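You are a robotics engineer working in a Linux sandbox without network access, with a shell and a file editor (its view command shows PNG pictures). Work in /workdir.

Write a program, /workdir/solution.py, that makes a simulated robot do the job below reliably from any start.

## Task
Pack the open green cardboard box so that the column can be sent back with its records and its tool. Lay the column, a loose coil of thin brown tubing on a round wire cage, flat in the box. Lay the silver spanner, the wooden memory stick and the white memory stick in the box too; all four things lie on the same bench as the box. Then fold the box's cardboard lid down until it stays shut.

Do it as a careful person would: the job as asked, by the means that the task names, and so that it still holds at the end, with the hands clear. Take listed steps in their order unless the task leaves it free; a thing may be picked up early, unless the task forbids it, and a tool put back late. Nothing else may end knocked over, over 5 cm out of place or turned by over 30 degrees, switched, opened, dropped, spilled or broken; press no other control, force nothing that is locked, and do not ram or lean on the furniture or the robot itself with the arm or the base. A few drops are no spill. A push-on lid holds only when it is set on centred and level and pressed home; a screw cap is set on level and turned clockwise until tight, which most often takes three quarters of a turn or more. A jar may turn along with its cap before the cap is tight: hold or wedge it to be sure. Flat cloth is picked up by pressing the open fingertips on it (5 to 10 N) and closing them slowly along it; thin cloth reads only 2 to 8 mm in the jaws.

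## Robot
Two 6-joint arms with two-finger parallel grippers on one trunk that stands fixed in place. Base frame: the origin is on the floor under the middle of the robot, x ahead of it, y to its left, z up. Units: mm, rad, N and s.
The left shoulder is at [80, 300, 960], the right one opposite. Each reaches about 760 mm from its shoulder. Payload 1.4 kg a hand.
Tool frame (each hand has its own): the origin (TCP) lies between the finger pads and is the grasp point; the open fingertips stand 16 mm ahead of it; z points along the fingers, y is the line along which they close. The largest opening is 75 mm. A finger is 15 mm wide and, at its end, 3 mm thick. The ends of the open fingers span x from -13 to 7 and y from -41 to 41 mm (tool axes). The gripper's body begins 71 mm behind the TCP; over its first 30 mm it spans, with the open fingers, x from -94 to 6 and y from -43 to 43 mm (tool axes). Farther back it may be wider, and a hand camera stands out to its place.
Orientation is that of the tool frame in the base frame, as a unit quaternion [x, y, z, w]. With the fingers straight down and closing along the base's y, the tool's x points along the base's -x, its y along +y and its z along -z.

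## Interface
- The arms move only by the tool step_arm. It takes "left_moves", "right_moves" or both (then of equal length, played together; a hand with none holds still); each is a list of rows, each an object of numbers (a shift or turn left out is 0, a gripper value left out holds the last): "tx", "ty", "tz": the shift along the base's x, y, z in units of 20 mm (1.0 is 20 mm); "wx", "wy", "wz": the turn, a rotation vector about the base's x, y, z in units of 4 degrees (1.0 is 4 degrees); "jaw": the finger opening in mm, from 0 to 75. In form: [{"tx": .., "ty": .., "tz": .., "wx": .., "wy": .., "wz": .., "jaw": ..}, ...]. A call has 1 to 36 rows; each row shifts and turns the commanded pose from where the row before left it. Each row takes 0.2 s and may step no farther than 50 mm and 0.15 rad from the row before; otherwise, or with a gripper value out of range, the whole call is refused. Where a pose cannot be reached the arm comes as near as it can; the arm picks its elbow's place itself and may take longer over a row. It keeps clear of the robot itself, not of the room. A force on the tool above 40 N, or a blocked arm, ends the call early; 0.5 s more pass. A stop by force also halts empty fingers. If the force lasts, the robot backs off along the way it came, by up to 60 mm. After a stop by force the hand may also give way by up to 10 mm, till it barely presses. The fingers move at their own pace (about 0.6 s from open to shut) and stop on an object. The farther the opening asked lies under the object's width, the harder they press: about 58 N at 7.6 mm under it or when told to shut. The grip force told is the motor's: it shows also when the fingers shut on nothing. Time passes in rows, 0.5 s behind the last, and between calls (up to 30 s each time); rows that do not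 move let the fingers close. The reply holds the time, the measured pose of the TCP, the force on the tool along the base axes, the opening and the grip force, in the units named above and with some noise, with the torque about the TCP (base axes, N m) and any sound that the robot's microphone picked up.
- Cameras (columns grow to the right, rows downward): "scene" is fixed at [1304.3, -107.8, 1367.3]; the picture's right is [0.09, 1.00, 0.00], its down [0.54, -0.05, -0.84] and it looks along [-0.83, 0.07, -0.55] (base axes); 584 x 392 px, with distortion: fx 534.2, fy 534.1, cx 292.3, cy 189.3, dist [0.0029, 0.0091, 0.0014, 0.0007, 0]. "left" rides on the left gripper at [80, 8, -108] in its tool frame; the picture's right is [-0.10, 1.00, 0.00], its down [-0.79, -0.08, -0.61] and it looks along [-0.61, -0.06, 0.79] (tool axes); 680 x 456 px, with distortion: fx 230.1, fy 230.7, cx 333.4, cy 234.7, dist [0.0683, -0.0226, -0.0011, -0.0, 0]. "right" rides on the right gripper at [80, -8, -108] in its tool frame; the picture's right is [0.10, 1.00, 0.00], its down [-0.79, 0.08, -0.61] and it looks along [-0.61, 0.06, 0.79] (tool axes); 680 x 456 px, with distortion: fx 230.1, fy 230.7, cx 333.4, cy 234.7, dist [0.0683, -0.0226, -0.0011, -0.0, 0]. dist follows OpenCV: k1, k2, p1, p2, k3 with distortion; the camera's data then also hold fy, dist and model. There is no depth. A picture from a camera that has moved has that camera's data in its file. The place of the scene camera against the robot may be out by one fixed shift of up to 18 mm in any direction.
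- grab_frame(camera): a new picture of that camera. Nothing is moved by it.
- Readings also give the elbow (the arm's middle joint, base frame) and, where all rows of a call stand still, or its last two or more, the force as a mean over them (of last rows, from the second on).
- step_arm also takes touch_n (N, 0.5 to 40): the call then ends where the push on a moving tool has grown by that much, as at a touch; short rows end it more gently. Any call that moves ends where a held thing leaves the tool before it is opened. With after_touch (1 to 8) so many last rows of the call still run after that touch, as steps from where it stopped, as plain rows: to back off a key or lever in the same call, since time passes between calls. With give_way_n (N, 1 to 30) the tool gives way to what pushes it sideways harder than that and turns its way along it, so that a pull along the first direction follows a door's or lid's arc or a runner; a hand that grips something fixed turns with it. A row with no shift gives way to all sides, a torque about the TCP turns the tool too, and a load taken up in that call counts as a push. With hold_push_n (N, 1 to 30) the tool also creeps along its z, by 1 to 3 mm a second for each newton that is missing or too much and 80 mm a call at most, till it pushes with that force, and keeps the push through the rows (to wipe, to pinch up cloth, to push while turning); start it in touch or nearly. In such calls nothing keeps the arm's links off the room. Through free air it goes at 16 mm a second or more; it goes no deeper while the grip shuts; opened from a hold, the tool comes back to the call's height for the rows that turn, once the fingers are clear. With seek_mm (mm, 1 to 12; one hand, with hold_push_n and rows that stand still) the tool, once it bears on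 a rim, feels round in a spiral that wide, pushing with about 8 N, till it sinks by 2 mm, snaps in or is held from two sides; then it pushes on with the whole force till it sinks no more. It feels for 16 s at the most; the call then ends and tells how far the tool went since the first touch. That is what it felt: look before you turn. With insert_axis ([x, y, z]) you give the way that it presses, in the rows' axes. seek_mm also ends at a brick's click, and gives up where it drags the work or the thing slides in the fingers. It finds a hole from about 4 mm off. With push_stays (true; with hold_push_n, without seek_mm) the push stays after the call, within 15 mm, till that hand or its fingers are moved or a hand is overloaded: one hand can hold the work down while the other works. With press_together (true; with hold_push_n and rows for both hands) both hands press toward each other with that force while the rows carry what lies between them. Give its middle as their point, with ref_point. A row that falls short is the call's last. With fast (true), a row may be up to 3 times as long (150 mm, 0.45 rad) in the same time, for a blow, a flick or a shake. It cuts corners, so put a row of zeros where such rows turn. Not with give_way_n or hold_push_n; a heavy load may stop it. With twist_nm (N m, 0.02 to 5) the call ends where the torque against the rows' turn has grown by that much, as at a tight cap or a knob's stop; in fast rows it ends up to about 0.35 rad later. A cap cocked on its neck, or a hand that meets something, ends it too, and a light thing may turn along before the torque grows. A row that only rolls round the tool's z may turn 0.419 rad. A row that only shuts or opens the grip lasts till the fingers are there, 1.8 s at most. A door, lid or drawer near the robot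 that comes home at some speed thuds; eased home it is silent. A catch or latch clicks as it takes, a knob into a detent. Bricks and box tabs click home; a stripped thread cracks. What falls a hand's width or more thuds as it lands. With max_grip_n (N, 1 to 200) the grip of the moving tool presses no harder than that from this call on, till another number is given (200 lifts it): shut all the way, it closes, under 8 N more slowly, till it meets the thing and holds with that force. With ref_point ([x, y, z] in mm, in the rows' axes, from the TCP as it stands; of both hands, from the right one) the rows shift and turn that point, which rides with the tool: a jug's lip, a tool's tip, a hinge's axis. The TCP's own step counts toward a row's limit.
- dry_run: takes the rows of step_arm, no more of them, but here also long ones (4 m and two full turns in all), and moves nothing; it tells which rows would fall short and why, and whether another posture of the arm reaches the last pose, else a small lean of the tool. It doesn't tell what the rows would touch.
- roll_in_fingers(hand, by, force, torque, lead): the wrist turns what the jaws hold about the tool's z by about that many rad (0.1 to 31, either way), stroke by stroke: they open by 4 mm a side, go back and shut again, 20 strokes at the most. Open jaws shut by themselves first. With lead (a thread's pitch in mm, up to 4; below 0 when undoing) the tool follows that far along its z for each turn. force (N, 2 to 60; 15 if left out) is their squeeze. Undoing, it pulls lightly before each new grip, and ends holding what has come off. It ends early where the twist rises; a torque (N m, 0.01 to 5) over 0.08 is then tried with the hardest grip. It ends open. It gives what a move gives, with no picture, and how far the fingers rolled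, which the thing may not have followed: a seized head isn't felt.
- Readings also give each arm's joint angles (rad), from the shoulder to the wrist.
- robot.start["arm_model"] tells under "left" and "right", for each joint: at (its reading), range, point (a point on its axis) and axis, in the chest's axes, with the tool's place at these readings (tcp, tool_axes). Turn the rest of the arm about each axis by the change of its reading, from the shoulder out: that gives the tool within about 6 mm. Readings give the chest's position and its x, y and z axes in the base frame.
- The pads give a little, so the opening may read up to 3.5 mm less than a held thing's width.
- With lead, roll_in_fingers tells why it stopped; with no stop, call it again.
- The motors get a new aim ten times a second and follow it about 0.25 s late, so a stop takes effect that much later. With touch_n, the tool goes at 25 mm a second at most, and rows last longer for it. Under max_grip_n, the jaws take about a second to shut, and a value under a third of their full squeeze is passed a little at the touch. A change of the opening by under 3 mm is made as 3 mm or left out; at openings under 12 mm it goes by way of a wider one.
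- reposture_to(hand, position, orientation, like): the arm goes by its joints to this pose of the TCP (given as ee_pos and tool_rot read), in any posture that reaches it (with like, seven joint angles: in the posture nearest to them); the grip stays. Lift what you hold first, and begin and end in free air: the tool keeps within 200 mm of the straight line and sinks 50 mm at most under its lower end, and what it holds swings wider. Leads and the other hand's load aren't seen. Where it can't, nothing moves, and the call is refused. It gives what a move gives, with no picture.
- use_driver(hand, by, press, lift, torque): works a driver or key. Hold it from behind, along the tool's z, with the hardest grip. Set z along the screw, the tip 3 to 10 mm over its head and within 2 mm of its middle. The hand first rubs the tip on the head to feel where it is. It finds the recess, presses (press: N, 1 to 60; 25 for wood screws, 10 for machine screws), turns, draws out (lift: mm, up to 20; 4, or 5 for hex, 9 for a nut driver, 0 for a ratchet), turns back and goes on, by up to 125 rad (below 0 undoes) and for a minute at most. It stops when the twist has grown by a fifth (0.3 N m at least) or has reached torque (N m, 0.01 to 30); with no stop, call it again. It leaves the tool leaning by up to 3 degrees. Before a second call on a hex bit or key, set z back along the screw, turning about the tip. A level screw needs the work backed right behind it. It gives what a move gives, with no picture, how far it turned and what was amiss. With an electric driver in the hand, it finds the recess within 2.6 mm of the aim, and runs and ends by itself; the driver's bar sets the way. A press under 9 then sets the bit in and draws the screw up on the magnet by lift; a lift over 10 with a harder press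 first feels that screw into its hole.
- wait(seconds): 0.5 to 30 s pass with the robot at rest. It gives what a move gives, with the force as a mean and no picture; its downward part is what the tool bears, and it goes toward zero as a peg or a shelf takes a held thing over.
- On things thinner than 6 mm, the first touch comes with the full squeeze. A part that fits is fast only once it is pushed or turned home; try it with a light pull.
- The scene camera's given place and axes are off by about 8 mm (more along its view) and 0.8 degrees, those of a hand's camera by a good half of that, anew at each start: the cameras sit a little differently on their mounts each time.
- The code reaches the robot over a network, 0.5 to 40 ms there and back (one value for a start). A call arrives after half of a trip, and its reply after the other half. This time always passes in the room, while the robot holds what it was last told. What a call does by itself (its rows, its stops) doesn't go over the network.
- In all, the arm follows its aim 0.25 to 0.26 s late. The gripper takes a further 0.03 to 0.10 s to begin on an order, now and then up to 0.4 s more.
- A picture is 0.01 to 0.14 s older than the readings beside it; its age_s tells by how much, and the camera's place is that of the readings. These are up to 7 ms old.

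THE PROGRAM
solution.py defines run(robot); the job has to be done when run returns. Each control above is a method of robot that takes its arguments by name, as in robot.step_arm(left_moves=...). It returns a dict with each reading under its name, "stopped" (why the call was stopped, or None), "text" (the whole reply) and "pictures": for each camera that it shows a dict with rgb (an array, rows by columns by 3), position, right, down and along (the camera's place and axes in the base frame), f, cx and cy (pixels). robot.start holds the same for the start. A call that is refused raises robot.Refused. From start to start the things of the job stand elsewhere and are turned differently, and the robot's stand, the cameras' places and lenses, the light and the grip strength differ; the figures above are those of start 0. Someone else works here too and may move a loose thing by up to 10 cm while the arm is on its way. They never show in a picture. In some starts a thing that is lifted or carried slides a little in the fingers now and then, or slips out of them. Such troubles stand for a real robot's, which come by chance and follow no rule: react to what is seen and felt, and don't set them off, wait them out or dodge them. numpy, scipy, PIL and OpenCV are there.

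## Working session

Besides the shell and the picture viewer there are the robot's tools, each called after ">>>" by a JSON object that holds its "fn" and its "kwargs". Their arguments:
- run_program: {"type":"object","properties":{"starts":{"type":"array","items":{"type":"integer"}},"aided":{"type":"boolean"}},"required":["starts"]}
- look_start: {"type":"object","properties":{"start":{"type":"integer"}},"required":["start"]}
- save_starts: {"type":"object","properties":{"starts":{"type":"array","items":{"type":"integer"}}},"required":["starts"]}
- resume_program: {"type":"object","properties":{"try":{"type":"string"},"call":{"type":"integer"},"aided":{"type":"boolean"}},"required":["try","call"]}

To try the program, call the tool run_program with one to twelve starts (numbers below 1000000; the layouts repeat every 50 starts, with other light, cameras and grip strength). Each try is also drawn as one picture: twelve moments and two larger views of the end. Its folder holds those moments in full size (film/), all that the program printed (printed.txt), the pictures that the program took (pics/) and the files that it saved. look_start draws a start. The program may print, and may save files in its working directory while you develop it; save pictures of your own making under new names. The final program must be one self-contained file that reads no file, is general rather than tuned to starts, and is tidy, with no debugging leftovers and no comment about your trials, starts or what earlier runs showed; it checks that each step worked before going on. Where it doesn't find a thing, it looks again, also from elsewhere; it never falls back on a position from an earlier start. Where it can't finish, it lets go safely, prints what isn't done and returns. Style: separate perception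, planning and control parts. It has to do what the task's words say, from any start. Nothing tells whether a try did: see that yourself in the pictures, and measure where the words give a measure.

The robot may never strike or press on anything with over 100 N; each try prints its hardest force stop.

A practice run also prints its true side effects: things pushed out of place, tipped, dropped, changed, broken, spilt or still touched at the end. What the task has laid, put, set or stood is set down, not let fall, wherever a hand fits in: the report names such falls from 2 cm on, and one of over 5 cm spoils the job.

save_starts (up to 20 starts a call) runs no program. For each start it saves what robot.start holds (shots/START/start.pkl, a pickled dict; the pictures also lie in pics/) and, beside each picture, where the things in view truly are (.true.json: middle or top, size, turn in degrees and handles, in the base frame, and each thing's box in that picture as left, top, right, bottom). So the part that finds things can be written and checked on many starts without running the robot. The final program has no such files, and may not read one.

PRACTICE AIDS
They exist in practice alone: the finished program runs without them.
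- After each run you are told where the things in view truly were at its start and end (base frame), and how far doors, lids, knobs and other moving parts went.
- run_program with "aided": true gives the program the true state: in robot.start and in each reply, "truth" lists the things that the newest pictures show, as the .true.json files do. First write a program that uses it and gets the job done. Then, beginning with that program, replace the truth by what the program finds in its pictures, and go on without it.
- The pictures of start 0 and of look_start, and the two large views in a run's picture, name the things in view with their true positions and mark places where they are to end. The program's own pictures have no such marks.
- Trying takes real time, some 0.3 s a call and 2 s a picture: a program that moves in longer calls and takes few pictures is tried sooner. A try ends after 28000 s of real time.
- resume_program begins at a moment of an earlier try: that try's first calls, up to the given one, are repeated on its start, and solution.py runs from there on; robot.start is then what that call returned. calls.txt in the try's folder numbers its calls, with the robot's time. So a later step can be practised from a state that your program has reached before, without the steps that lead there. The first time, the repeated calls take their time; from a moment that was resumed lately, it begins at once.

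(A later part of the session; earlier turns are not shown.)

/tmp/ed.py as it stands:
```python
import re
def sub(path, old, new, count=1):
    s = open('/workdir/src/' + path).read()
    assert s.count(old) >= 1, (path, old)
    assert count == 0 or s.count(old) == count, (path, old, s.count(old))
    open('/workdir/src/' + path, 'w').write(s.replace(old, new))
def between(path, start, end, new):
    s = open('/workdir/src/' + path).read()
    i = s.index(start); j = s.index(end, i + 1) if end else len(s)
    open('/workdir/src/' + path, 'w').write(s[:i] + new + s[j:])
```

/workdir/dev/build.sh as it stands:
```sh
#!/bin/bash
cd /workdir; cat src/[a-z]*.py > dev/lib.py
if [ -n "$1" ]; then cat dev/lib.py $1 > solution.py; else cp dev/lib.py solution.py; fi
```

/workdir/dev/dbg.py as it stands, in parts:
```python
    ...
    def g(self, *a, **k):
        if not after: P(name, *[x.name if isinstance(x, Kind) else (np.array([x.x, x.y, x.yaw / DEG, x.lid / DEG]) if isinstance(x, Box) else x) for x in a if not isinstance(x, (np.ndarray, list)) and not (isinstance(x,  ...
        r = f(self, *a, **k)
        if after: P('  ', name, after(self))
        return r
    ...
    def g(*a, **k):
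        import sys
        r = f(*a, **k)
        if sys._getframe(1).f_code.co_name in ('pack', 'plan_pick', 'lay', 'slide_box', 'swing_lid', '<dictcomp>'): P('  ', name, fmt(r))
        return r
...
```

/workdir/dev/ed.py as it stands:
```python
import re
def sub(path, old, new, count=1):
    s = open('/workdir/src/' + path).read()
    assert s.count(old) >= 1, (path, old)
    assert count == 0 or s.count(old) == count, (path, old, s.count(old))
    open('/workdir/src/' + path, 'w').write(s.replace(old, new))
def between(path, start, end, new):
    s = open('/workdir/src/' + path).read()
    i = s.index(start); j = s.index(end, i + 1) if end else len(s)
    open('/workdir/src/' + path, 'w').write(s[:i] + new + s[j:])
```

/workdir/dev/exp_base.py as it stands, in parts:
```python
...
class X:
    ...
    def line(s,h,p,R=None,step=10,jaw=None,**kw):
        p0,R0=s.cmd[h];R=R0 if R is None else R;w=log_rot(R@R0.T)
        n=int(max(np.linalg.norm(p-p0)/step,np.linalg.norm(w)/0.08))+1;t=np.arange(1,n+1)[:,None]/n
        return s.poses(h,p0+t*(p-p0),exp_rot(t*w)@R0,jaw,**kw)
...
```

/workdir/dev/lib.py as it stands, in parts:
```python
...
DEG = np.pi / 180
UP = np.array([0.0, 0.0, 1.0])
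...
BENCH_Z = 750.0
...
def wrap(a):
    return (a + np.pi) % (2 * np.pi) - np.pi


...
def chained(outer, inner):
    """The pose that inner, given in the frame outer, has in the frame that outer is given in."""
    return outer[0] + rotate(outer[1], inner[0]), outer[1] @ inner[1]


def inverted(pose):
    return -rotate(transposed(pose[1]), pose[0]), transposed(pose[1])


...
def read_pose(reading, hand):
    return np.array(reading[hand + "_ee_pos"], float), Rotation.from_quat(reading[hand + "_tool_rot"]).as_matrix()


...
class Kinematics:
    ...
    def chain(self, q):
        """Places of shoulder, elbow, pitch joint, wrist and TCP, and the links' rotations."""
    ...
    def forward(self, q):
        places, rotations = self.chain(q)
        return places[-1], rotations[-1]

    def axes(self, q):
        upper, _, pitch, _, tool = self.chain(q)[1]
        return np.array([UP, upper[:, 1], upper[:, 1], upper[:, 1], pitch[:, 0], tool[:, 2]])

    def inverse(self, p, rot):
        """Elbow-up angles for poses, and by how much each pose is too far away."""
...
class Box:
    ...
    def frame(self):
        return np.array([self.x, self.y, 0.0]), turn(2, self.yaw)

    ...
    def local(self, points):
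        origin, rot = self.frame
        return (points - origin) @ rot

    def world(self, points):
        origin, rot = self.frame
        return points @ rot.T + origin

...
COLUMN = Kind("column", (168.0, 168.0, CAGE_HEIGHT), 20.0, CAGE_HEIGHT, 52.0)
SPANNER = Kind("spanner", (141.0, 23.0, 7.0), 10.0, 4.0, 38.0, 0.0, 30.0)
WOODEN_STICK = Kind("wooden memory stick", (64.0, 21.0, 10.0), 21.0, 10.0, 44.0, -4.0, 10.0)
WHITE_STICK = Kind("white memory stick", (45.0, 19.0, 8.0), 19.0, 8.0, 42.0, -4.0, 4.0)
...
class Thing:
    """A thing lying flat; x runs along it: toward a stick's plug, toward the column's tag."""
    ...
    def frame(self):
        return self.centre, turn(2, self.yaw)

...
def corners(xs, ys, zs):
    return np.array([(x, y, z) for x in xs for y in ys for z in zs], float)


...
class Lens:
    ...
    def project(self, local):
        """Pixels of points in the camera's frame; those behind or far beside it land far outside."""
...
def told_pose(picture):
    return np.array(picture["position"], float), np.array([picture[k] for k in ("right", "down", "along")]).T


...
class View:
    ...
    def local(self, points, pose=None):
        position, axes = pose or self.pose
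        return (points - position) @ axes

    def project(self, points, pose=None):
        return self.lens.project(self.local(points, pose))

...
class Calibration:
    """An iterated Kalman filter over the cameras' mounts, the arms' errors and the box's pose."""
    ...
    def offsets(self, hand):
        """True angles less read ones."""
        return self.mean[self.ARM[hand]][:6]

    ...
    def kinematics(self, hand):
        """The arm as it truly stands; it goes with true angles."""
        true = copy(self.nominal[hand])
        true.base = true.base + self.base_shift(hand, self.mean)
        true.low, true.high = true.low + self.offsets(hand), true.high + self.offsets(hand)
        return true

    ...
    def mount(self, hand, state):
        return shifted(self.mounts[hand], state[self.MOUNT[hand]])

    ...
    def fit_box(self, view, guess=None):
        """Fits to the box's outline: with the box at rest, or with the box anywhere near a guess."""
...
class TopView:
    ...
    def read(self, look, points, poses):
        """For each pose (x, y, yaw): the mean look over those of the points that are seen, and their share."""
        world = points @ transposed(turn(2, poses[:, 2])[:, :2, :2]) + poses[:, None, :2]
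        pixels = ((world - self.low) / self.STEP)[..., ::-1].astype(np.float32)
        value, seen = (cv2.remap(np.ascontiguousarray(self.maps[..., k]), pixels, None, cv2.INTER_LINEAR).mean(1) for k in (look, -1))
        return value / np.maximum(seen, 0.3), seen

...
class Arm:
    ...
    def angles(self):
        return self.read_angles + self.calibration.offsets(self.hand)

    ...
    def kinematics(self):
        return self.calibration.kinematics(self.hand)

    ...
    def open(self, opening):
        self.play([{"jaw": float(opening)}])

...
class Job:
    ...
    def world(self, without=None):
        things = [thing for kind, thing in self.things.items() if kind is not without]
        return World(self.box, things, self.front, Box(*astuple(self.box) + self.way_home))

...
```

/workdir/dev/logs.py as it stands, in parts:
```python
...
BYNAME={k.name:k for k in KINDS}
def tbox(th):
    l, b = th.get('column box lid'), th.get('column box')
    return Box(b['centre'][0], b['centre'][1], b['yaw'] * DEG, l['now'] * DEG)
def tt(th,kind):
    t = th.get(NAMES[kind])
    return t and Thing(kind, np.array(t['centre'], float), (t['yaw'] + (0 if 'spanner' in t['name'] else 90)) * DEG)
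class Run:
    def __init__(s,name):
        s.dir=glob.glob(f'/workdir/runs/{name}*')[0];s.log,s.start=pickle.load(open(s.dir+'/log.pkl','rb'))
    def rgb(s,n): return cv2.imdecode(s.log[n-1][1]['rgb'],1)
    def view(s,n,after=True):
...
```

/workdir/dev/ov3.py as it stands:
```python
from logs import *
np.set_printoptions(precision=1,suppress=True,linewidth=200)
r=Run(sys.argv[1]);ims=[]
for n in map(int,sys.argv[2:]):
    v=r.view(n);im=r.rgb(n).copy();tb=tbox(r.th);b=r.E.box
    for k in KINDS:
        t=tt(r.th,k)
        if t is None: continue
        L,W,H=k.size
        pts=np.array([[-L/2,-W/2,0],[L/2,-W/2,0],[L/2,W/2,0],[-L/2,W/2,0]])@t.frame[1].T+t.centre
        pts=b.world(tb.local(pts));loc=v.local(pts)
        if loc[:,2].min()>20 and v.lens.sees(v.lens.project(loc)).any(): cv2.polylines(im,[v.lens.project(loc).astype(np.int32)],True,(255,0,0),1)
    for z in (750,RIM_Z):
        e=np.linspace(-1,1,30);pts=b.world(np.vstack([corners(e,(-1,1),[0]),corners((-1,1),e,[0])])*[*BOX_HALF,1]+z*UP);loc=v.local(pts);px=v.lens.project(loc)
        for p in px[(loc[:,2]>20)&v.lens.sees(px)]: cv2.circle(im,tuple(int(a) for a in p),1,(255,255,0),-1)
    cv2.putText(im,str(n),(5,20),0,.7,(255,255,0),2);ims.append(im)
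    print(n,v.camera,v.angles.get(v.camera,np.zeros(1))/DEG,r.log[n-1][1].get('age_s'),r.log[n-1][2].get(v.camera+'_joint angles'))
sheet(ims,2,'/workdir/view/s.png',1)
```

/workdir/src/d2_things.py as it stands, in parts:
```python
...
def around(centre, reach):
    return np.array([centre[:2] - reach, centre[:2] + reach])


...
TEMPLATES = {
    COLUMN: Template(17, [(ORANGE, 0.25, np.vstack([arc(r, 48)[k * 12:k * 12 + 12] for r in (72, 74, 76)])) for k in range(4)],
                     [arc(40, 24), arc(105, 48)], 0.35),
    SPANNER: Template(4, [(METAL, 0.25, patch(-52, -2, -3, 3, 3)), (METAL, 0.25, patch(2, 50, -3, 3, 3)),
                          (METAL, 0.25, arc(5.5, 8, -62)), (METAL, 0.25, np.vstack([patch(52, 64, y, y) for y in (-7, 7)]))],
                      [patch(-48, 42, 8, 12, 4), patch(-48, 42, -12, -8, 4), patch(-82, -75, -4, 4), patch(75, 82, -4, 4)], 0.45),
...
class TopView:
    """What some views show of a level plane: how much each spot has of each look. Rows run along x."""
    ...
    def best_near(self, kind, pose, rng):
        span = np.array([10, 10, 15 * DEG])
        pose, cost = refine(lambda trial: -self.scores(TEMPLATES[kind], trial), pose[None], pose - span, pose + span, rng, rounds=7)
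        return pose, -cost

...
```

View /workdir/view/s.png

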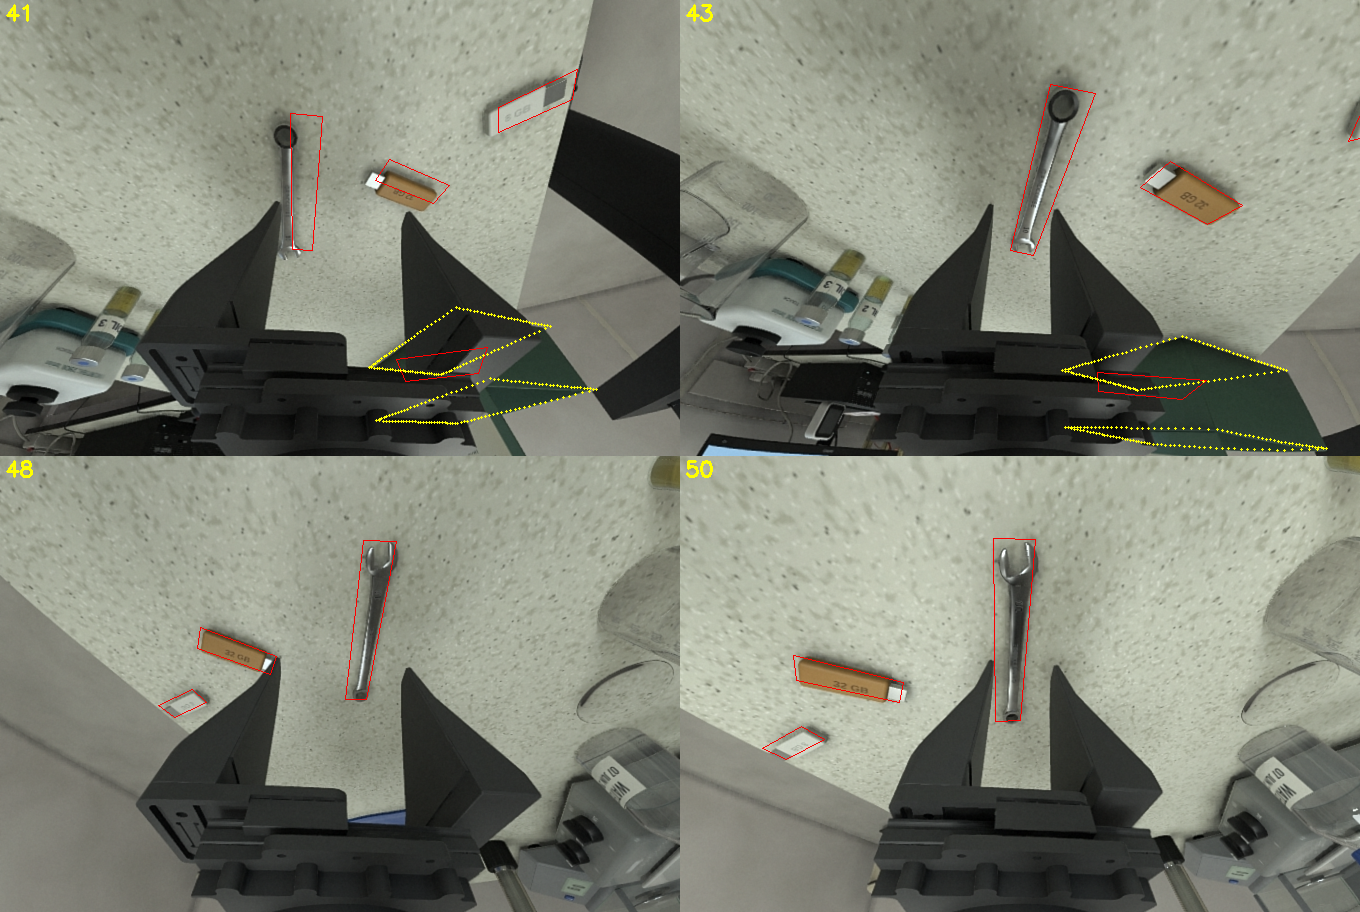

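```bash
cd /workdir/dev; cat > x10.py <<'EOF'
from logs import *
import re
np.set_printoptions(precision=2,suppress=True,linewidth=200)
for name in sorted(glob.glob('/workdir/runs/01[23]_*')):
    name=name.split('/')[-1]
    try: r=Run(name)
    except Exception as e: continue
    t=open(r.dir+'/trace.txt').read();cal=Calibration(r.start)
    for n,k,sc,e in re.findall(r"p(\d+)\]    spot (.*?) \['[lr]'\] ([\d.]+) \[.*?\] err \[(.*?)\]",t):
        cam,pic,reading=r.log[int(n)-1][:3]
        a=chained(told_pose(pic),inverted(cal.mounts[cam]));b=read_pose(reading,cam)
        q=cal.nominal[cam].inverse(*a)[0];q0=cal.nominal[cam].inverse(*b)[0]
        e=np.array(e.split(),float)
        if np.linalg.norm(e)>6.5 or np.abs(q-q0).max()>.3*DEG: print(name,n,k[:5],sc,e,'moved',(q-q0)/DEG,'pitch %.0f lean %.0f roll %.0f'%(q[1:4].sum()/DEG,q[4]/DEG,q[5]/DEG),pic['age_s'])
EOF
OMP_NUM_THREADS=1 python x10.py; sed -n 94,102p ../runs/013_start16/calls.txt | cut -c1-250
```

```text
012_start0 17 colum 0.88 [1.2 2.7] moved [-0.01 -0.25  0.53 -0.36  0.08  0.13] pitch 142 lean -30 roll 34 0.037
012_start0 36 spann 0.80 [-1.3 -1.2] moved [-0.03 -0.22  0.44 -0.35 -0.07  0.11] pitch 169 lean -12 roll -57 0.029
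012_start0 49 spann 0.47 [3.9 4.5] moved [-0.04 -0.17  0.45 -0.41 -0.02  0.12] pitch 156 lean -9 roll 16 0.044
012_start13 49 spann 0.41 [-0.7  1.1] moved [ 0.06  0.31 -0.62  0.38 -0.02  0.03] pitch 177 lean -3 roll -106 0.078
012_start13 75 white 0.75 [-1.3  2.4] moved [ 0.09  0.15 -0.32  0.13  0.18  0.08] pitch 173 lean -26 roll -92 0.077
012_start3 31 colum 0.67 [1.2 0.7] moved [-0.06 -0.21  0.37 -0.1   0.01 -0.12] pitch 153 lean 3 roll 54 0.042
012_start3 69 white 0.83 [6.3 8.2] moved [ 0.09  0.22 -0.28  0.27  0.06  0.16] pitch 180 lean 61 roll 38 0.039
012_start4 32 spann 0.86 [4.1 1.7] moved [-0.02  0.64 -1.18  0.78 -0.11 -0.07] pitch 177 lean -15 roll -71 0.116
012_start4 39 spann 0.87 [4.8 2.8] moved [ 0.01  0.32 -0.62  0.39 -0.04  0.02] pitch 177 lean -16 roll -74 0.118
012_start4 48 spann 0.44 [3.7 6. ] moved [ 0.11 -0.13  0.23 -0.13  0.07  0.13] pitch 156 lean 15 roll 104 0.111
012_start4 60 woode 0.66 [4.9 1.1] moved [-0.   -0.32  0.67 -0.38 -0.03  0.03] pitch 152 lean -7 roll 39 0.125
012_start4 65 white 0.74 [ 2.1 -1.8] moved [-0.11  0.24 -0.39  0.58 -0.09 -0.01] pitch 176 lean -5 roll -24 0.117
013_start1 20 colum 0.67 [1.6 1.8] moved [ 0.05 -0.13  0.07  0.12  0.31  0.2 ] pitch 153 lean 21 roll 85 0.136
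013_start1 27 colum 0.70 [2.7 0.9] moved [ 0.05 -0.28  0.55 -0.35  0.01 -0.02] pitch 144 lean 7 roll -47 0.135
013_start1 36 spann 0.84 [ 7.3 -2.1] moved [ 0.01 -0.07  0.06  0.04 -0.04 -0.02] pitch 173 lean 6 roll 22 0.112
013_start1 43 spann 0.76 [ 0.4 -3.8] moved [ 0.02  0.24 -0.5   0.35  0.01 -0.25] pitch 168 lean -13 roll -88 0.125
013_start1 55 woode 1.00 [4.3 0.5] moved [-0.01 -0.14  0.37 -0.16 -0.   -0.04] pitch 141 lean -4 roll 29 0.112
013_start1 67 white 0.73 [-1.9 13.4] moved [ 0.1  -0.07  0.02  0.2  -0.03  0.13] pitch 184 lean 4 roll 94 0.134
013_start1 74 white 0.67 [0.9 0.2] moved [ 0.13  0.31 -0.15  0.1   0.09  0.  ] pitch 179 lean -5 roll -74 0.127
013_start12 20 colum 0.67 [1.6 1.8] moved [ 0.05 -0.13  0.07  0.12  0.31  0.2 ] pitch 153 lean 21 roll 85 0.136
013_start12 27 colum 0.70 [2.7 0.9] moved [ 0.05 -0.28  0.55 -0.35  0.01 -0.02] pitch 144 lean 7 roll -47 0.135
013_start12 36 spann 0.84 [ 7.3 -2.1] moved [ 0.01 -0.07  0.06  0.04 -0.04 -0.02] pitch 173 lean 6 roll 22 0.112
013_start12 43 spann 0.76 [ 0.4 -3.8] moved [ 0.02  0.24 -0.5   0.35  0.01 -0.25] pitch 168 lean -13 roll -88 0.125
013_start12 55 woode 1.00 [4.3 0.5] moved [-0.01 -0.14  0.37 -0.16 -0.   -0.04] pitch 141 lean -4 roll 29 0.112
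013_start12 67 white 0.73 [-1.9 13.4] moved [ 0.1  -0.07  0.02  0.2  -0.03  0.13] pitch 184 lean 4 roll 94 0.134
013_start12 74 white 0.67 [0.9 0.2] moved [ 0.13  0.31 -0.15  0.1   0.09  0.  ] pitch 179 lean -5 roll -74 0.127
013_start16 29 colum 0.76 [0.3 7.9] moved [-0.04  0.08 -0.19  0.03  0.04 -0.07] pitch 174 lean 16 roll 102 0.029
013_start16 41 spann 0.72 [16.1 -3.9] moved [ 0.02 -0.26  0.79 -0.08 -0.03 -0.05] pitch 178 lean -4 roll -78 0.044
013_start16 55 spann 0.50 [9. 1.] moved [ 0.   -0.09  0.18 -0.14 -0.12 -0.08] pitch 162 lean -12 roll 30 0.042
013_start16 67 woode 0.99 [1.8 0.2] moved [ 0.07 -0.28  0.58 -0.29  0.07  0.12] pitch 148 lean 10 roll -17 0.033
013_start22 39 spann 0.87 [-5.4  5.3] moved [ 0.03 -0.07  0.1  -0.01  0.02  0.07] pitch 158 lean 19 roll 7 0.099
013_start22 51 woode 0.99 [0.5 1. ] moved [ 0.   -0.45  0.89 -0.46 -0.1   0.  ] pitch 130 lean 20 roll -40 0.094
013_start22 63 white 0.98 [0.9 0.5] moved [ 0.03 -0.31  0.61 -0.27 -0.08  0.04] pitch 159 lean 27 roll -44 0.115
013_start24 23 colum 0.68 [-1.7  2. ] moved [-0.07 -0.02  0.02 -0.13 -0.16 -0.33] pitch 155 lean -15 roll 18 0.075
013_start24 40 spann 0.80 [-3.7 -3.8] moved [-0.03  0.51 -0.91  0.56 -0.09 -0.07] pitch 170 lean -7 roll -60 0.075
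013_start24 46 spann 0.85 [-1.5 -1. ] moved [-0.03 -0.28  0.55 -0.31 -0.03  0.02] pitch 176 lean -9 roll 33 0.091
013_start24 53 spann 0.82 [2.6 4. ] moved [-0.04 -0.11  0.3  -0.25 -0.04  0.02] pitch 159 lean -15 roll 14 0.086
013_start24 65 woode 1.00 [2.4 0.4] moved [-0.01 -0.18  0.38 -0.2  -0.02  0.06] pitch 148 lean -1 roll 22 0.093
013_start24 70 white 0.78 [-3.9 -1.5] moved [-0.08 -0.45  1.   -0.66 -0.09 -0.01] pitch 151 lean 6 roll 5 0.092
013_start24 77 white 0.68 [12.8  1.4] moved [-0.07 -0.01  0.13 -0.09 -0.17 -0.1 ] pitch 157 lean -13 roll 30 0.096
013_start28 36 spann 0.87 [3.4 2.8] moved [ 0.06 -0.26  0.56 -0.37  0.12 -0.02] pitch 159 lean 20 roll 15 0.049
013_start28 41 woode 0.98 [ -6.1 -11.9] moved [-0.06 -0.   -0.02  0.13  0.03 -0.17] pitch 174 lean -7 roll -39 0.033
013_start28 48 woode 0.95 [3.  0.8] moved [-0.04 -0.2   0.31 -0.13  0.06 -0.04] pitch 138 lean -0 roll 46 0.031
013_start28 60 white 0.99 [2. 2.] moved [ 0.01 -0.5   0.97 -0.57  0.12  0.03] pitch 157 lean -21 roll 30 0.025
013_start30 29 spann 0.82 [ 4.3 -2. ] moved [-0.01 -0.18  0.39 -0.24 -0.07 -0.06] pitch 172 lean 7 roll 41 0.118
013_start33 17 colum 0.63 [-0.2  2.6] moved [-0.04 -0.17  0.36 -0.3   0.01 -0.05] pitch 164 lean 3 roll 50 0.047
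013_start33 24 colum 0.72 [ 2.1 -1.7] moved [-0.06 -0.34  0.69 -0.5  -0.04 -0.1 ] pitch 153 lean 6 roll 59 0.054
013_start33 44 woode 0.97 [-3.6 -1.7] moved [ 0.02  0.25 -0.53  0.34 -0.01 -0.01] pitch 143 lean -14 roll -38 0.045
013_start33 51 woode 1.00 [3.2 3.7] moved [ 0.05  0.19 -0.41  0.3   0.02 -0.03] pitch 132 lean 15 roll -21 0.031
013_start33 56 white 0.72 [-5.3 -4.1] moved [-0.05 -0.09  0.29 -0.2  -0.04 -0.03] pitch 169 lean 3 roll 14 0.02
013_start33 63 white 0.96 [0.6 3.7] moved [-0.05  0.17 -0.31  0.18 -0.12  0.03] pitch 157 lean 14 roll -32 0.032
013_start34 27 colum 0.73 [ 3.8 -5. ] moved [ 0.03  0.19 -0.4   0.3   0.02  0.09] pitch 158 lean 7 roll 1 0.037
013_start39 19 colum 0.84 [1.  9.7] moved [-0.04 -0.38  0.78 -0.45 -0.09 -0.09] pitch 140 lean 21 roll 103 0.036
013_start39 55 white 0.84 [1.3 0.3] moved [-0.01  0.2  -0.43  0.29 -0.   -0.08] pitch 175 lean -0 roll -5 0.04
013_start6 35 spann 0.79 [ 0.6 -3.4] moved [ 0.1  -0.04  0.03 -0.5   0.01 -0.02] pitch 170 lean 2 roll 13 0.032
013_start6 56 woode 0.96 [ 0.7 -3.5] moved [ 0.06 -0.25  0.47 -0.41 -0.02  0.18] pitch 167 lean 10 roll -61 0.035
013_start6 63 woode 1.00 [3.6 1. ] moved [-0.06 -0.21  0.31 -0.15  0.15 -0.02] pitch 159 lean -23 roll 18 0.021
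013_start6 75 white 0.80 [11.7 -6.2] moved [-0.04  0.05 -0.07  0.13  0.02 -0.02] pitch 170 lean -25 roll 40 0.038
013_start7 30 colum 0.85 [-1.1  1.2] moved [-0.03 -0.33  0.54 -0.36  0.1  -0.08] pitch 147 lean 1 roll 54 0.034
013_start7 41 spann 0.89 [ 3.6 -5.9] moved [ 0.1  -0.01 -0.06  0.1   0.04  0.  ] pitch 139 lean 12 roll 78 0.047
013_start7 48 spann 0.89 [ 3.7 -2.5] moved [ 0.07 -0.16  0.31 -0.17  0.13 -0.04] pitch 133 lean 11 roll 81 0.045
013_start7 55 spann 0.89 [ 4.4 -3.1] moved [ 0.06 -0.18  0.48 -0.33 -0.01  0.02] pitch 131 lean 8 roll 79 0.019
013_start7 62 spann 0.88 [ 4.  -3.7] moved [ 0.04 -0.16  0.4  -0.31 -0.02 -0.05] pitch 126 lean 7 roll 83 0.023
013_start7 69 spann 0.86 [ 3.8 -3.4] moved [ 0.02 -0.1   0.28 -0.34 -0.    0.11] pitch 122 lean -2 roll 80 0.033
94 145.9 s grab_frame
95 146.0 s grab_frame
96 155.0 s step_arm
97 158.3 s step_arm
98 158.3 s grab_frame
99 158.4 s grab_frame
100 161.2 s step_arm
101 161.2 s grab_frame
102 161.2 s grab_frame
```

```bash
cd /workdir/dev; sed -i "s#glob.glob(f'/workdir/runs/{name}\*')\[0\]#'/workdir/runs/'+name#" logs.py; cat > x11.py <<'EOF'
from logs import *
from multiprocessing import Pool
def job(name):
    try: r=Run(name)
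    except Exception: return []
    out=[]
    for n in range(4,len(r.log)+1):
        cam=r.log[n-1][0]
        if cam=='scene': continue
        v=r.view(n,after=False);cal=r.E.calibration
        cal.POSTURE=np.array([*np.array([0.2,0.3,0.3,2.5,2,2])*DEG,.3,.3,.3])
        f=cal.fit_box(v)
        if f.count>50 and f.share>.7:
            sd=np.sqrt(np.diag(f.cov)[cal.ARM[cam]][:6])
            out.append((name,n,cam,v.angles[cam],f.state[cal.ARM[cam]][:6],sd,cal.offsets(cam).copy(),cam in r.log[n-1][6]))
    return out
with Pool(2) as p: R=sum(p.map(job,[g.split('/')[-1] for g in sorted(glob.glob('/workdir/runs/013_*'))]),[])
pickle.dump(R,open('x11.pkl','wb'));print(len(R))
EOF
time OMP_NUM_THREADS=1 python x11.py; python -c "import matplotlib; print(matplotlib.__version__)"
```

```text
244
real	0m19.217s
user	0m36.889s
sys	0m0.275s
Traceback (most recent call last):
  File "<string>", line 1, in <module>
    import matplotlib; print(matplotlib.__version__)
    ^^^^^^^^^^^^^^^^^
ModuleNotFoundError: No module named 'matplotlib'
```

```bash
cd /workdir/dev; cat > x12.py <<'EOF'
from logs import *
np.set_printoptions(precision=1,suppress=True,linewidth=200)
R=pickle.load(open('x11.pkl','rb'));K=Calibration(Run('013_start16').start).nominal['right']
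def torques(q):
    places,rots=K.chain(q);ax=K.axes(q);com=places[-1]+rots[-1]@np.array([-35,0,-120.])
    return np.array([np.cross(com-p,-UP)@a for p,a in ((places[2],ax[3]),(places[3],ax[4]),(places[3],ax[5]))])
rows=[]
for name,n,cam,q,off,sd,prev,loaded in R:
    same=np.array([r[4] for r in R if r[0]==name and r[2]==cam])
    tot=lambda o:np.stack([o[...,1:4].sum(-1),o[...,4],o[...,5]],-1)
    rows.append([*torques(q),*(tot(off)-np.median(tot(same),0))/DEG,q[1:4].sum()/DEG])
    if np.abs(rows[-1][3:6]).max()>1.3: print(name,n,cam,'tq',np.array(rows[-1][:3]),'dev',np.array(rows[-1][3:6]),'sd',sd[3:]/DEG,'pitch %.0f'%rows[-1][6],loaded)
rows=np.array(rows)
im=np.full((900,900,3),255,np.uint8)
for j in range(3):
    cv2.line(im,(0,150+300*j),(900,150+300*j),(0,0,0));cv2.line(im,(450,0),(450,900),(0,0,0))
    for t,d in rows[:,[j,3+j]]: cv2.circle(im,(int(450+t*(3 if j<2 else 10)),int(150+300*j-d*30)),2,(0,0,255),-1)
cv2.imwrite('/workdir/view/s.png',im)
EOF
OMP_NUM_THREADS=1 python x12.py
```

```text
013_start1 81 right tq [77.9 21.3  1.8] dev [  7.3 -10.   -9. ] sd [1.  0.5 0.7] pitch 120 False
013_start12 92 right tq [ 87.6 -11.8   0.7] dev [-1.1  5.6 -1. ] sd [1.1 0.4 1.2] pitch 106 False
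013_start34 9 right tq [-24.9  38.1  -2.3] dev [-1.3 -0.   0.3] sd [1.  0.4 0.7] pitch 191 False
013_start6 5 left tq [-35.8 -41.4  -1.2] dev [-1.4  0.2 -0.5] sd [1.2 0.4 1. ] pitch 202 False
```

View /workdir/view/s.png

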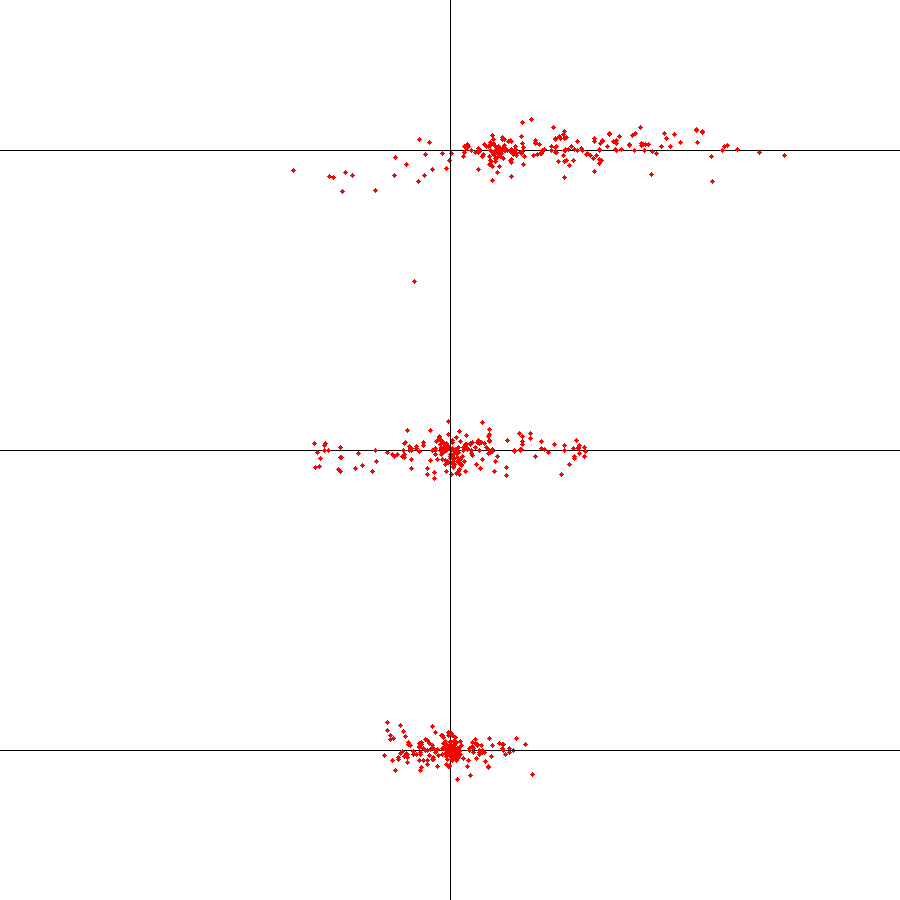

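```bash
cd /workdir/dev; cat > x13.py <<'EOF'
from logs import *
np.set_printoptions(precision=1,suppress=True,linewidth=200)
r=Run('013_start16');v=r.view(41);tb=tbox(r.th);b=r.E.box;cal=r.E.calibration
def pt(k,x,z): t=tt(r.th,k);return b.world(tb.local(t.centre+t.frame[1]@[x,0,z]))
P=np.array([pt(SPANNER,-62,3),pt(SPANNER,64,2),pt(WOODEN_STICK,26,2),pt(WOODEN_STICK,-6,5),pt(WHITE_STICK,-22,4),pt(WHITE_STICK,22,2)])
print(v.lens.project(v.local(P)))
px=np.array([[286,136],[291,252],[374,181],[410,190],[488,119],[577,80]])
for name,idx in (('pitch',[3]),('lean',[4]),('roll',[5]),('az',[0]),('wrist',[3,4,5]),('sh',[1]),('all',[0,1,2,3,4,5])):
    def res(x):
        s=cal.mean.copy();q=v.angles['right']+s[cal.ARM['right']][:6];q[idx]+=x*DEG
        pose=chained(cal.kinematics('right').forward(q),cal.mount('right',s))
        return np.r_[(v.project(P,pose)-px).ravel(),x*.2]
    f=least_squares(res,np.zeros(len(idx)));print(name,f.x,f.fun[:12])
print({k:v for k,v in r.log[40][1].items() if k!='rgb'})
EOF
OMP_NUM_THREADS=1 python x13.py; python ov3.py 013_start28 41 43 ; sed -n '/pack wooden/,/grip/p' ../runs/013_start28/trace.txt | cut -c1-170 | head -20
```

```text
[[306.2 129.4]
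 [302.5 247. ]
 [388.9 174.3]
 [420.2 188.8]
 [502.7 122. ]
 [576.3  86.1]]
pitch [1.2] [ 10.8  -5.1   5.4  -3.7   6.5  -6.1   1.6  -1.1   2.3   3.4 -16.1   6.6]
lean [0.2] [20.4 -5.6 11.7 -4.4 14.9 -5.9 10.1 -0.4 14.2  4.1 -1.6  7.4]
roll [2.1] [16.4 -5.4 13.2 -4.2 13.4 -8.5  9.7 -4.  13.2 -3.7 -1.  -4.3]
az [-0.2] [20.4 -4.5 12.  -4.1 14.9 -5.3 10.  -0.  14.   4.5 -1.8  7.8]
wrist [1.1 0.1 1.6] [  9.   -3.7   7.3  -2.8   6.1  -7.1   2.   -2.8   2.   -1.  -15.5  -0.5]
sh [1.3] [13.1  0.7  6.8  3.9 12.   0.5  8.3  5.8 14.4  8.4  0.5 10.2]
all [-1.5 -3.9 10.1 -5.3 -3.8  0.2] [-2.5  0.6  1.2 -0.6  1.5 -2.7 -1.   1.5  5.6  1.6 -3.7 -0.7]
{'position': array([ 510.6, -542.8,  940.6]), 'right': array([-0.9,  0.4, -0. ]), 'down': array([0.3, 0.7, 0.7]), 'along': array([ 0.3,  0.6, -0.7]), 'f': 230.1, 'cx': 333.4, 'cy': 234.7, 'fy': 230.7, 'dist': array([ 0.1, -0. , -0. , -0. ,  0. ]), 'model': 'radial', 'age_s': 0.044, 'white': array([162.7, 167.7, 151.7], dtype=float32)}
41 right [ 10.2  21.7  96.3  55.8  -7.1 -38.7] 0.033 [0.18, 0.38, 0.0, 1.92, 0.731, 1.447, -0.674]
43 right [ -1.1  15.  117.4  30.9 -25.4 -53.1] 0.041 [-0.017, 0.262, 0.0, 2.288, 0.298, 1.127, -0.923]
[  146 c100 p36] pack wooden memory stick
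[  146 c102 p38]    fit left ok  n106 0.90 s4 err [-0.5  4.6 -0.5  0.4] off [0.3 0.4 0.5 3.1 0.6 4.3] doubt 1.6
[  146 c103 p39]    fit right ok  n58 0.98 s1 err [-0.5  4.3 -0.5  0.4] off [-0.1  0.5 -0.3  0.4  1.  -0.6] doubt 1.6
[  146 c103 p39]    spot wooden memory stick ['s', 'l', 'r'] 0.69 [ 389.3 -247.8] err [ 2.1 -4.1] yaw -6
[  146 c103 p39]    spot white memory stick ['s', 'l', 'r'] 0.51 [ 405.1 -331.3] err [6.7 8.5] yaw 166
[  146 c103 p39]    plan_stage right None 8
[  146 c103 p39] pick right wooden memory stick None
[  146 c103 p39]    plan_transfer 0+7 grasp [48.3  6.1  0. ] 0.20 lay [-107.1  -38.6] [ 4.9 -2.  -0.4]
[  154 c104 p39]    travel right p [ 388.1 -241.2  841.5] miss [-1.4 -0.   0.7] F [6.3, 1.3, -0.9] jaw 75.1 clear 71 8s
[  154 c106 p41]    fit right BAD n23 0.88 s0 err [-0.5  4.4 -0.5  0.3] off [-0.1  0.5 -0.3  0.4  1.  -0.7] doubt 2.1
[  154 c106 p41]    spot wooden memory stick ['r'] 0.98 [ 381.3 -255.6] err [ -6.1 -11.9] yaw -180
[  154 c106 p41]    plan_transfer 3+6 grasp [56.1 29.1  1. ] -0.17 lay [35.9 -4.2] [-151.6   11.3    0.2]
[  157 c107 p41]    travel right p [ 377.6 -260.2  806.5] miss [-1.6 -0.6 -0.4] F [3.1, 0.5, -0.6] jaw 45.1 clear 37 3s
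[  157 c109 p43]    fit right ok  n64 0.89 s0 err [-0.5  4.5 -0.5  0.3] off [-0.1  0.5 -0.2  0.2  1.  -0.7] doubt 2.2
[  157 c109 p43]    is_there True [0.75, 0.7, 0.8]
[  163 c115 p43]    settle right p [ 380.9 -255.7  771.9] miss [-0.6  0.3 -2.2] F [0.7, -0.3, -2.2] jaw 45.1
[  165 c117 p43]    touch_down right p [ 384.  -255.9  766.3] miss [ 1.9 -0.7  5.1] F [-0.2, -0.3, 4.9] jaw 44.8
[  166 c118 p43]    grip right p [ 387.2 -256.2  766.1] miss [ 5.1 -1.   5. ] F [-0.8, -0.1, 3.3] jaw 20.0
```

View /workdir/view/s.png

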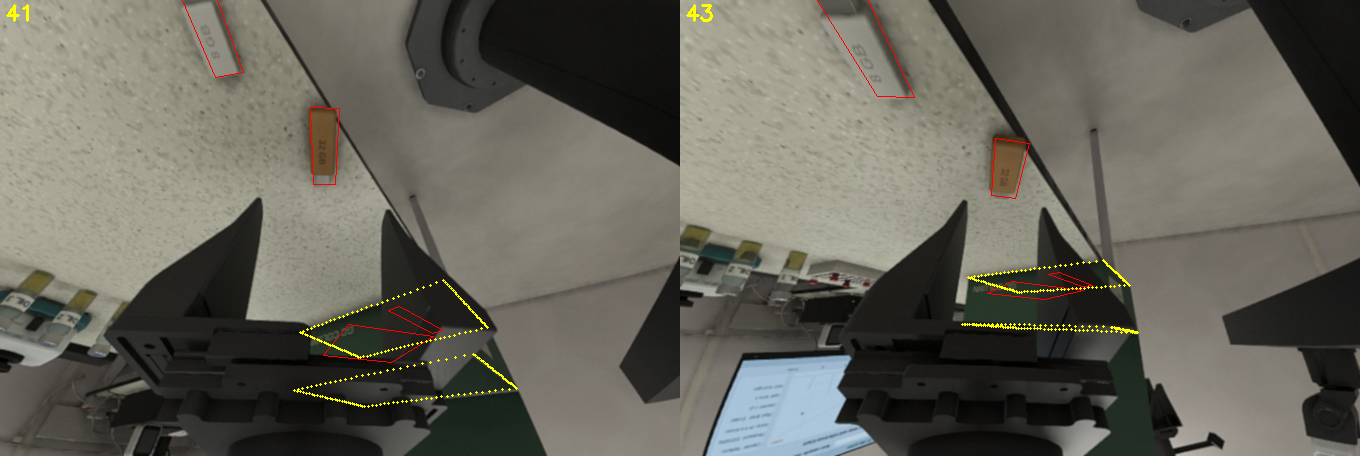

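```bash
cd /workdir; cat > /tmp/e4.py <<'EOF'
import sys; sys.path.insert(0,'/workdir/dev')
from ed import *
between('d2_things.py','def is_there',None,'''def find_again(thing, views, box, rng):
    """The thing as views show it at about its place; as it was if they show it poorly, and None if it has gone."""
    kind, template = thing.kind, TEMPLATES[thing.kind]
    top = TopView(views, box, around(thing.centre, 60 + kind.size[0] / 2), BENCH_Z + template.height)
    starts = np.array([*thing.centre[:2], thing.yaw]) + corners([0], (-12, 0, 12), [0]) @ thing.frame[1].T
    pose, score = max((top.best_near(kind, start, rng) for start in starts), key=lambda pair: pair[1])
    if score > template.threshold:
        return Thing(kind, np.array([*pose[:2], thing.centre[2]]), thing.yaw if kind is COLUMN else pose[2])
    return thing if score > 0.2 else None


''')
EOF
python /tmp/e4.py; dev/build.sh; cd dev; cat > x14.py <<'EOF'
from logs import *
import re
from multiprocessing import Pool
np.set_printoptions(precision=0,suppress=True,linewidth=200)
def job(name):
    try: r=Run(name)
    except Exception: return ''
    t=open(r.dir+'/trace.txt').read();o=name[:3]+name[9:]+': ';kind=None
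    for l in t.split('\n'):
        m=re.search(r'\] pick \w+ (.*?) (None|\()',l)
        if m: kind=BYNAME[m[1]]
        m=re.search(r'p(\d+)\]    is_there',l)
        if m:
            n=int(m[1]);vs=[r.view(n-1),r.view(n)];th=tt(r.th,kind);tb=tbox(r.th);b=r.E.box;c=b.world(tb.local(th.centre));old=r.things[kind]
            new=find_again(old,vs,b,np.random.default_rng(0))
            R=th.frame[1] if kind is not COLUMN else np.eye(3)
            e=lambda x:f"{((x.centre-c)@R)[0]:.0f},{((x.centre-c)@R)[1]:.0f},{wrap(2*(x.yaw-th.yaw))/2/DEG:.0f}"
            o+=f"{kind.name[:2]} {e(old)}>{'None' if new is None else '=' if new is old else e(new)} | "
    return o
with Pool(2) as p:
    for o in p.imap(job,[g.split('/')[-1] for g in sorted(glob.glob('/workdir/runs/01[23]_*'))]): print(o)
EOF
OMP_NUM_THREADS=1 python x14.py
```

```text
0120: co 1,2,-21>-2,2,-21 | sp -2,0,0>-5,-1,1 | sp 44,23,-3>None | sp -4,5,5>-7,-1,-2 | wo 1,2,0>4,-1,0 | wh -2,-2,1>-5,-1,-6 | 
01213: co 2,1,-78>-2,5,-78 | sp 4,2,3>1,2,-1 | wo -0,3,-1>3,-1,-1 | wh -2,2,1>1,4,3 | 
0123: co 3,-2,15>2,3,15 | co 1,0,-3>-5,-1,-3 | sp -4,-0,-1>-5,-3,-1 | wo 1,-1,0>0,-1,-1 | wh 3,3,6>5,2,2 | 
0124: co 3,-2,-59>-0,1,-59 | sp -3,3,-1>-2,5,2 | sp -4,3,-0>-1,4,0 | wo 1,3,1>4,0,0 | wh 1,-2,-2>2,-4,-2 | 
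0131: co -100,1,-1>None | co -6,1,8>-6,1,8 | sp -5,-1,0>1,1,-1 | wo -3,1,-1>-3,2,-0 | wh -2,4,-1>-2,3,-3 | 
01312: co 1,1,0>-2,2,0 | sp -59,-5,1>None | sp -8,-2,1>-5,-2,-1 | wo -2,4,1>-0,3,1 | wh 2,2,4>0,2,2 | wh -13,-1,-0>-14,-1,1 | wh 0,1,-3>0,3,-0 | wh -1,0,2>-1,1,2 | 
01316: co -74,44,4>None | co -1,8,4>0,-0,4 | sp 5,-16,2>-6,-4,-1 | sp 0,-3,-0>-1,-3,1 | wo -1,-3,-0>-4,-5,-1 | wh 4,4,3>= | 
01322: co 1,-0,-1>-6,5,-1 | sp 3,-1,1>4,-0,1 | wo -2,-2,1>-5,-2,1 | wh 0,3,-3>0,1,-2 | 
01324: co -2,2,1>-5,-1,1 | sp 78,-49,-4>None | sp -1,1,-1>-6,-1,-1 | wo -5,-1,0>-6,-1,-1 | wh -4,-3,-1>= | 
01328: co -2,0,0>0,1,0 | sp -2,-4,0>-3,-5,1 | wo -13,-2,0>-16,-3,-0 | wh 1,3,-0>2,2,7 | 
01330: co 2,2,1>3,0,1 | sp -4,-1,1>-6,1,0 | 
01333: co -0,2,1>-4,5,1 | sp 2,1,-2>6,-1,1 | wo 2,-2,-0>6,-1,0 | wh -5,-5,-5>-12,-5,-5 | 
01334: co 0,-1,0>-3,-2,0 | sp -1,1,2>-1,1,2 | wo -0,-1,-1>-2,-1,0 | wh 2,1,-2>2,3,4 | 
01339: co 2,10,-1>7,-0,-1 | sp -6,-2,1>-5,-2,-1 | wo -4,1,0>-5,1,-0 | wh -9,-3,3>None | wh 3,1,0>4,-0,2 | 
0136: co 4,2,0>-1,5,0 | sp -2,3,0>-4,2,-1 | wo -54,-16,-6>None | wo -2,4,-1>4,0,-1 | wh 3,5,-0>2,4,5 | 
0137: co 1,2,0>6,-1,0 | sp -7,-2,-0>-1,-0,2 | sp -3,-3,-1>-0,2,1 | sp -4,-3,-0>-1,1,-1 | sp -5,-2,-0>-1,0,1 | sp -5,-2,-1>-2,-1,-1 | sp -4,-3,-0>-0,-1,-1 | 
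```

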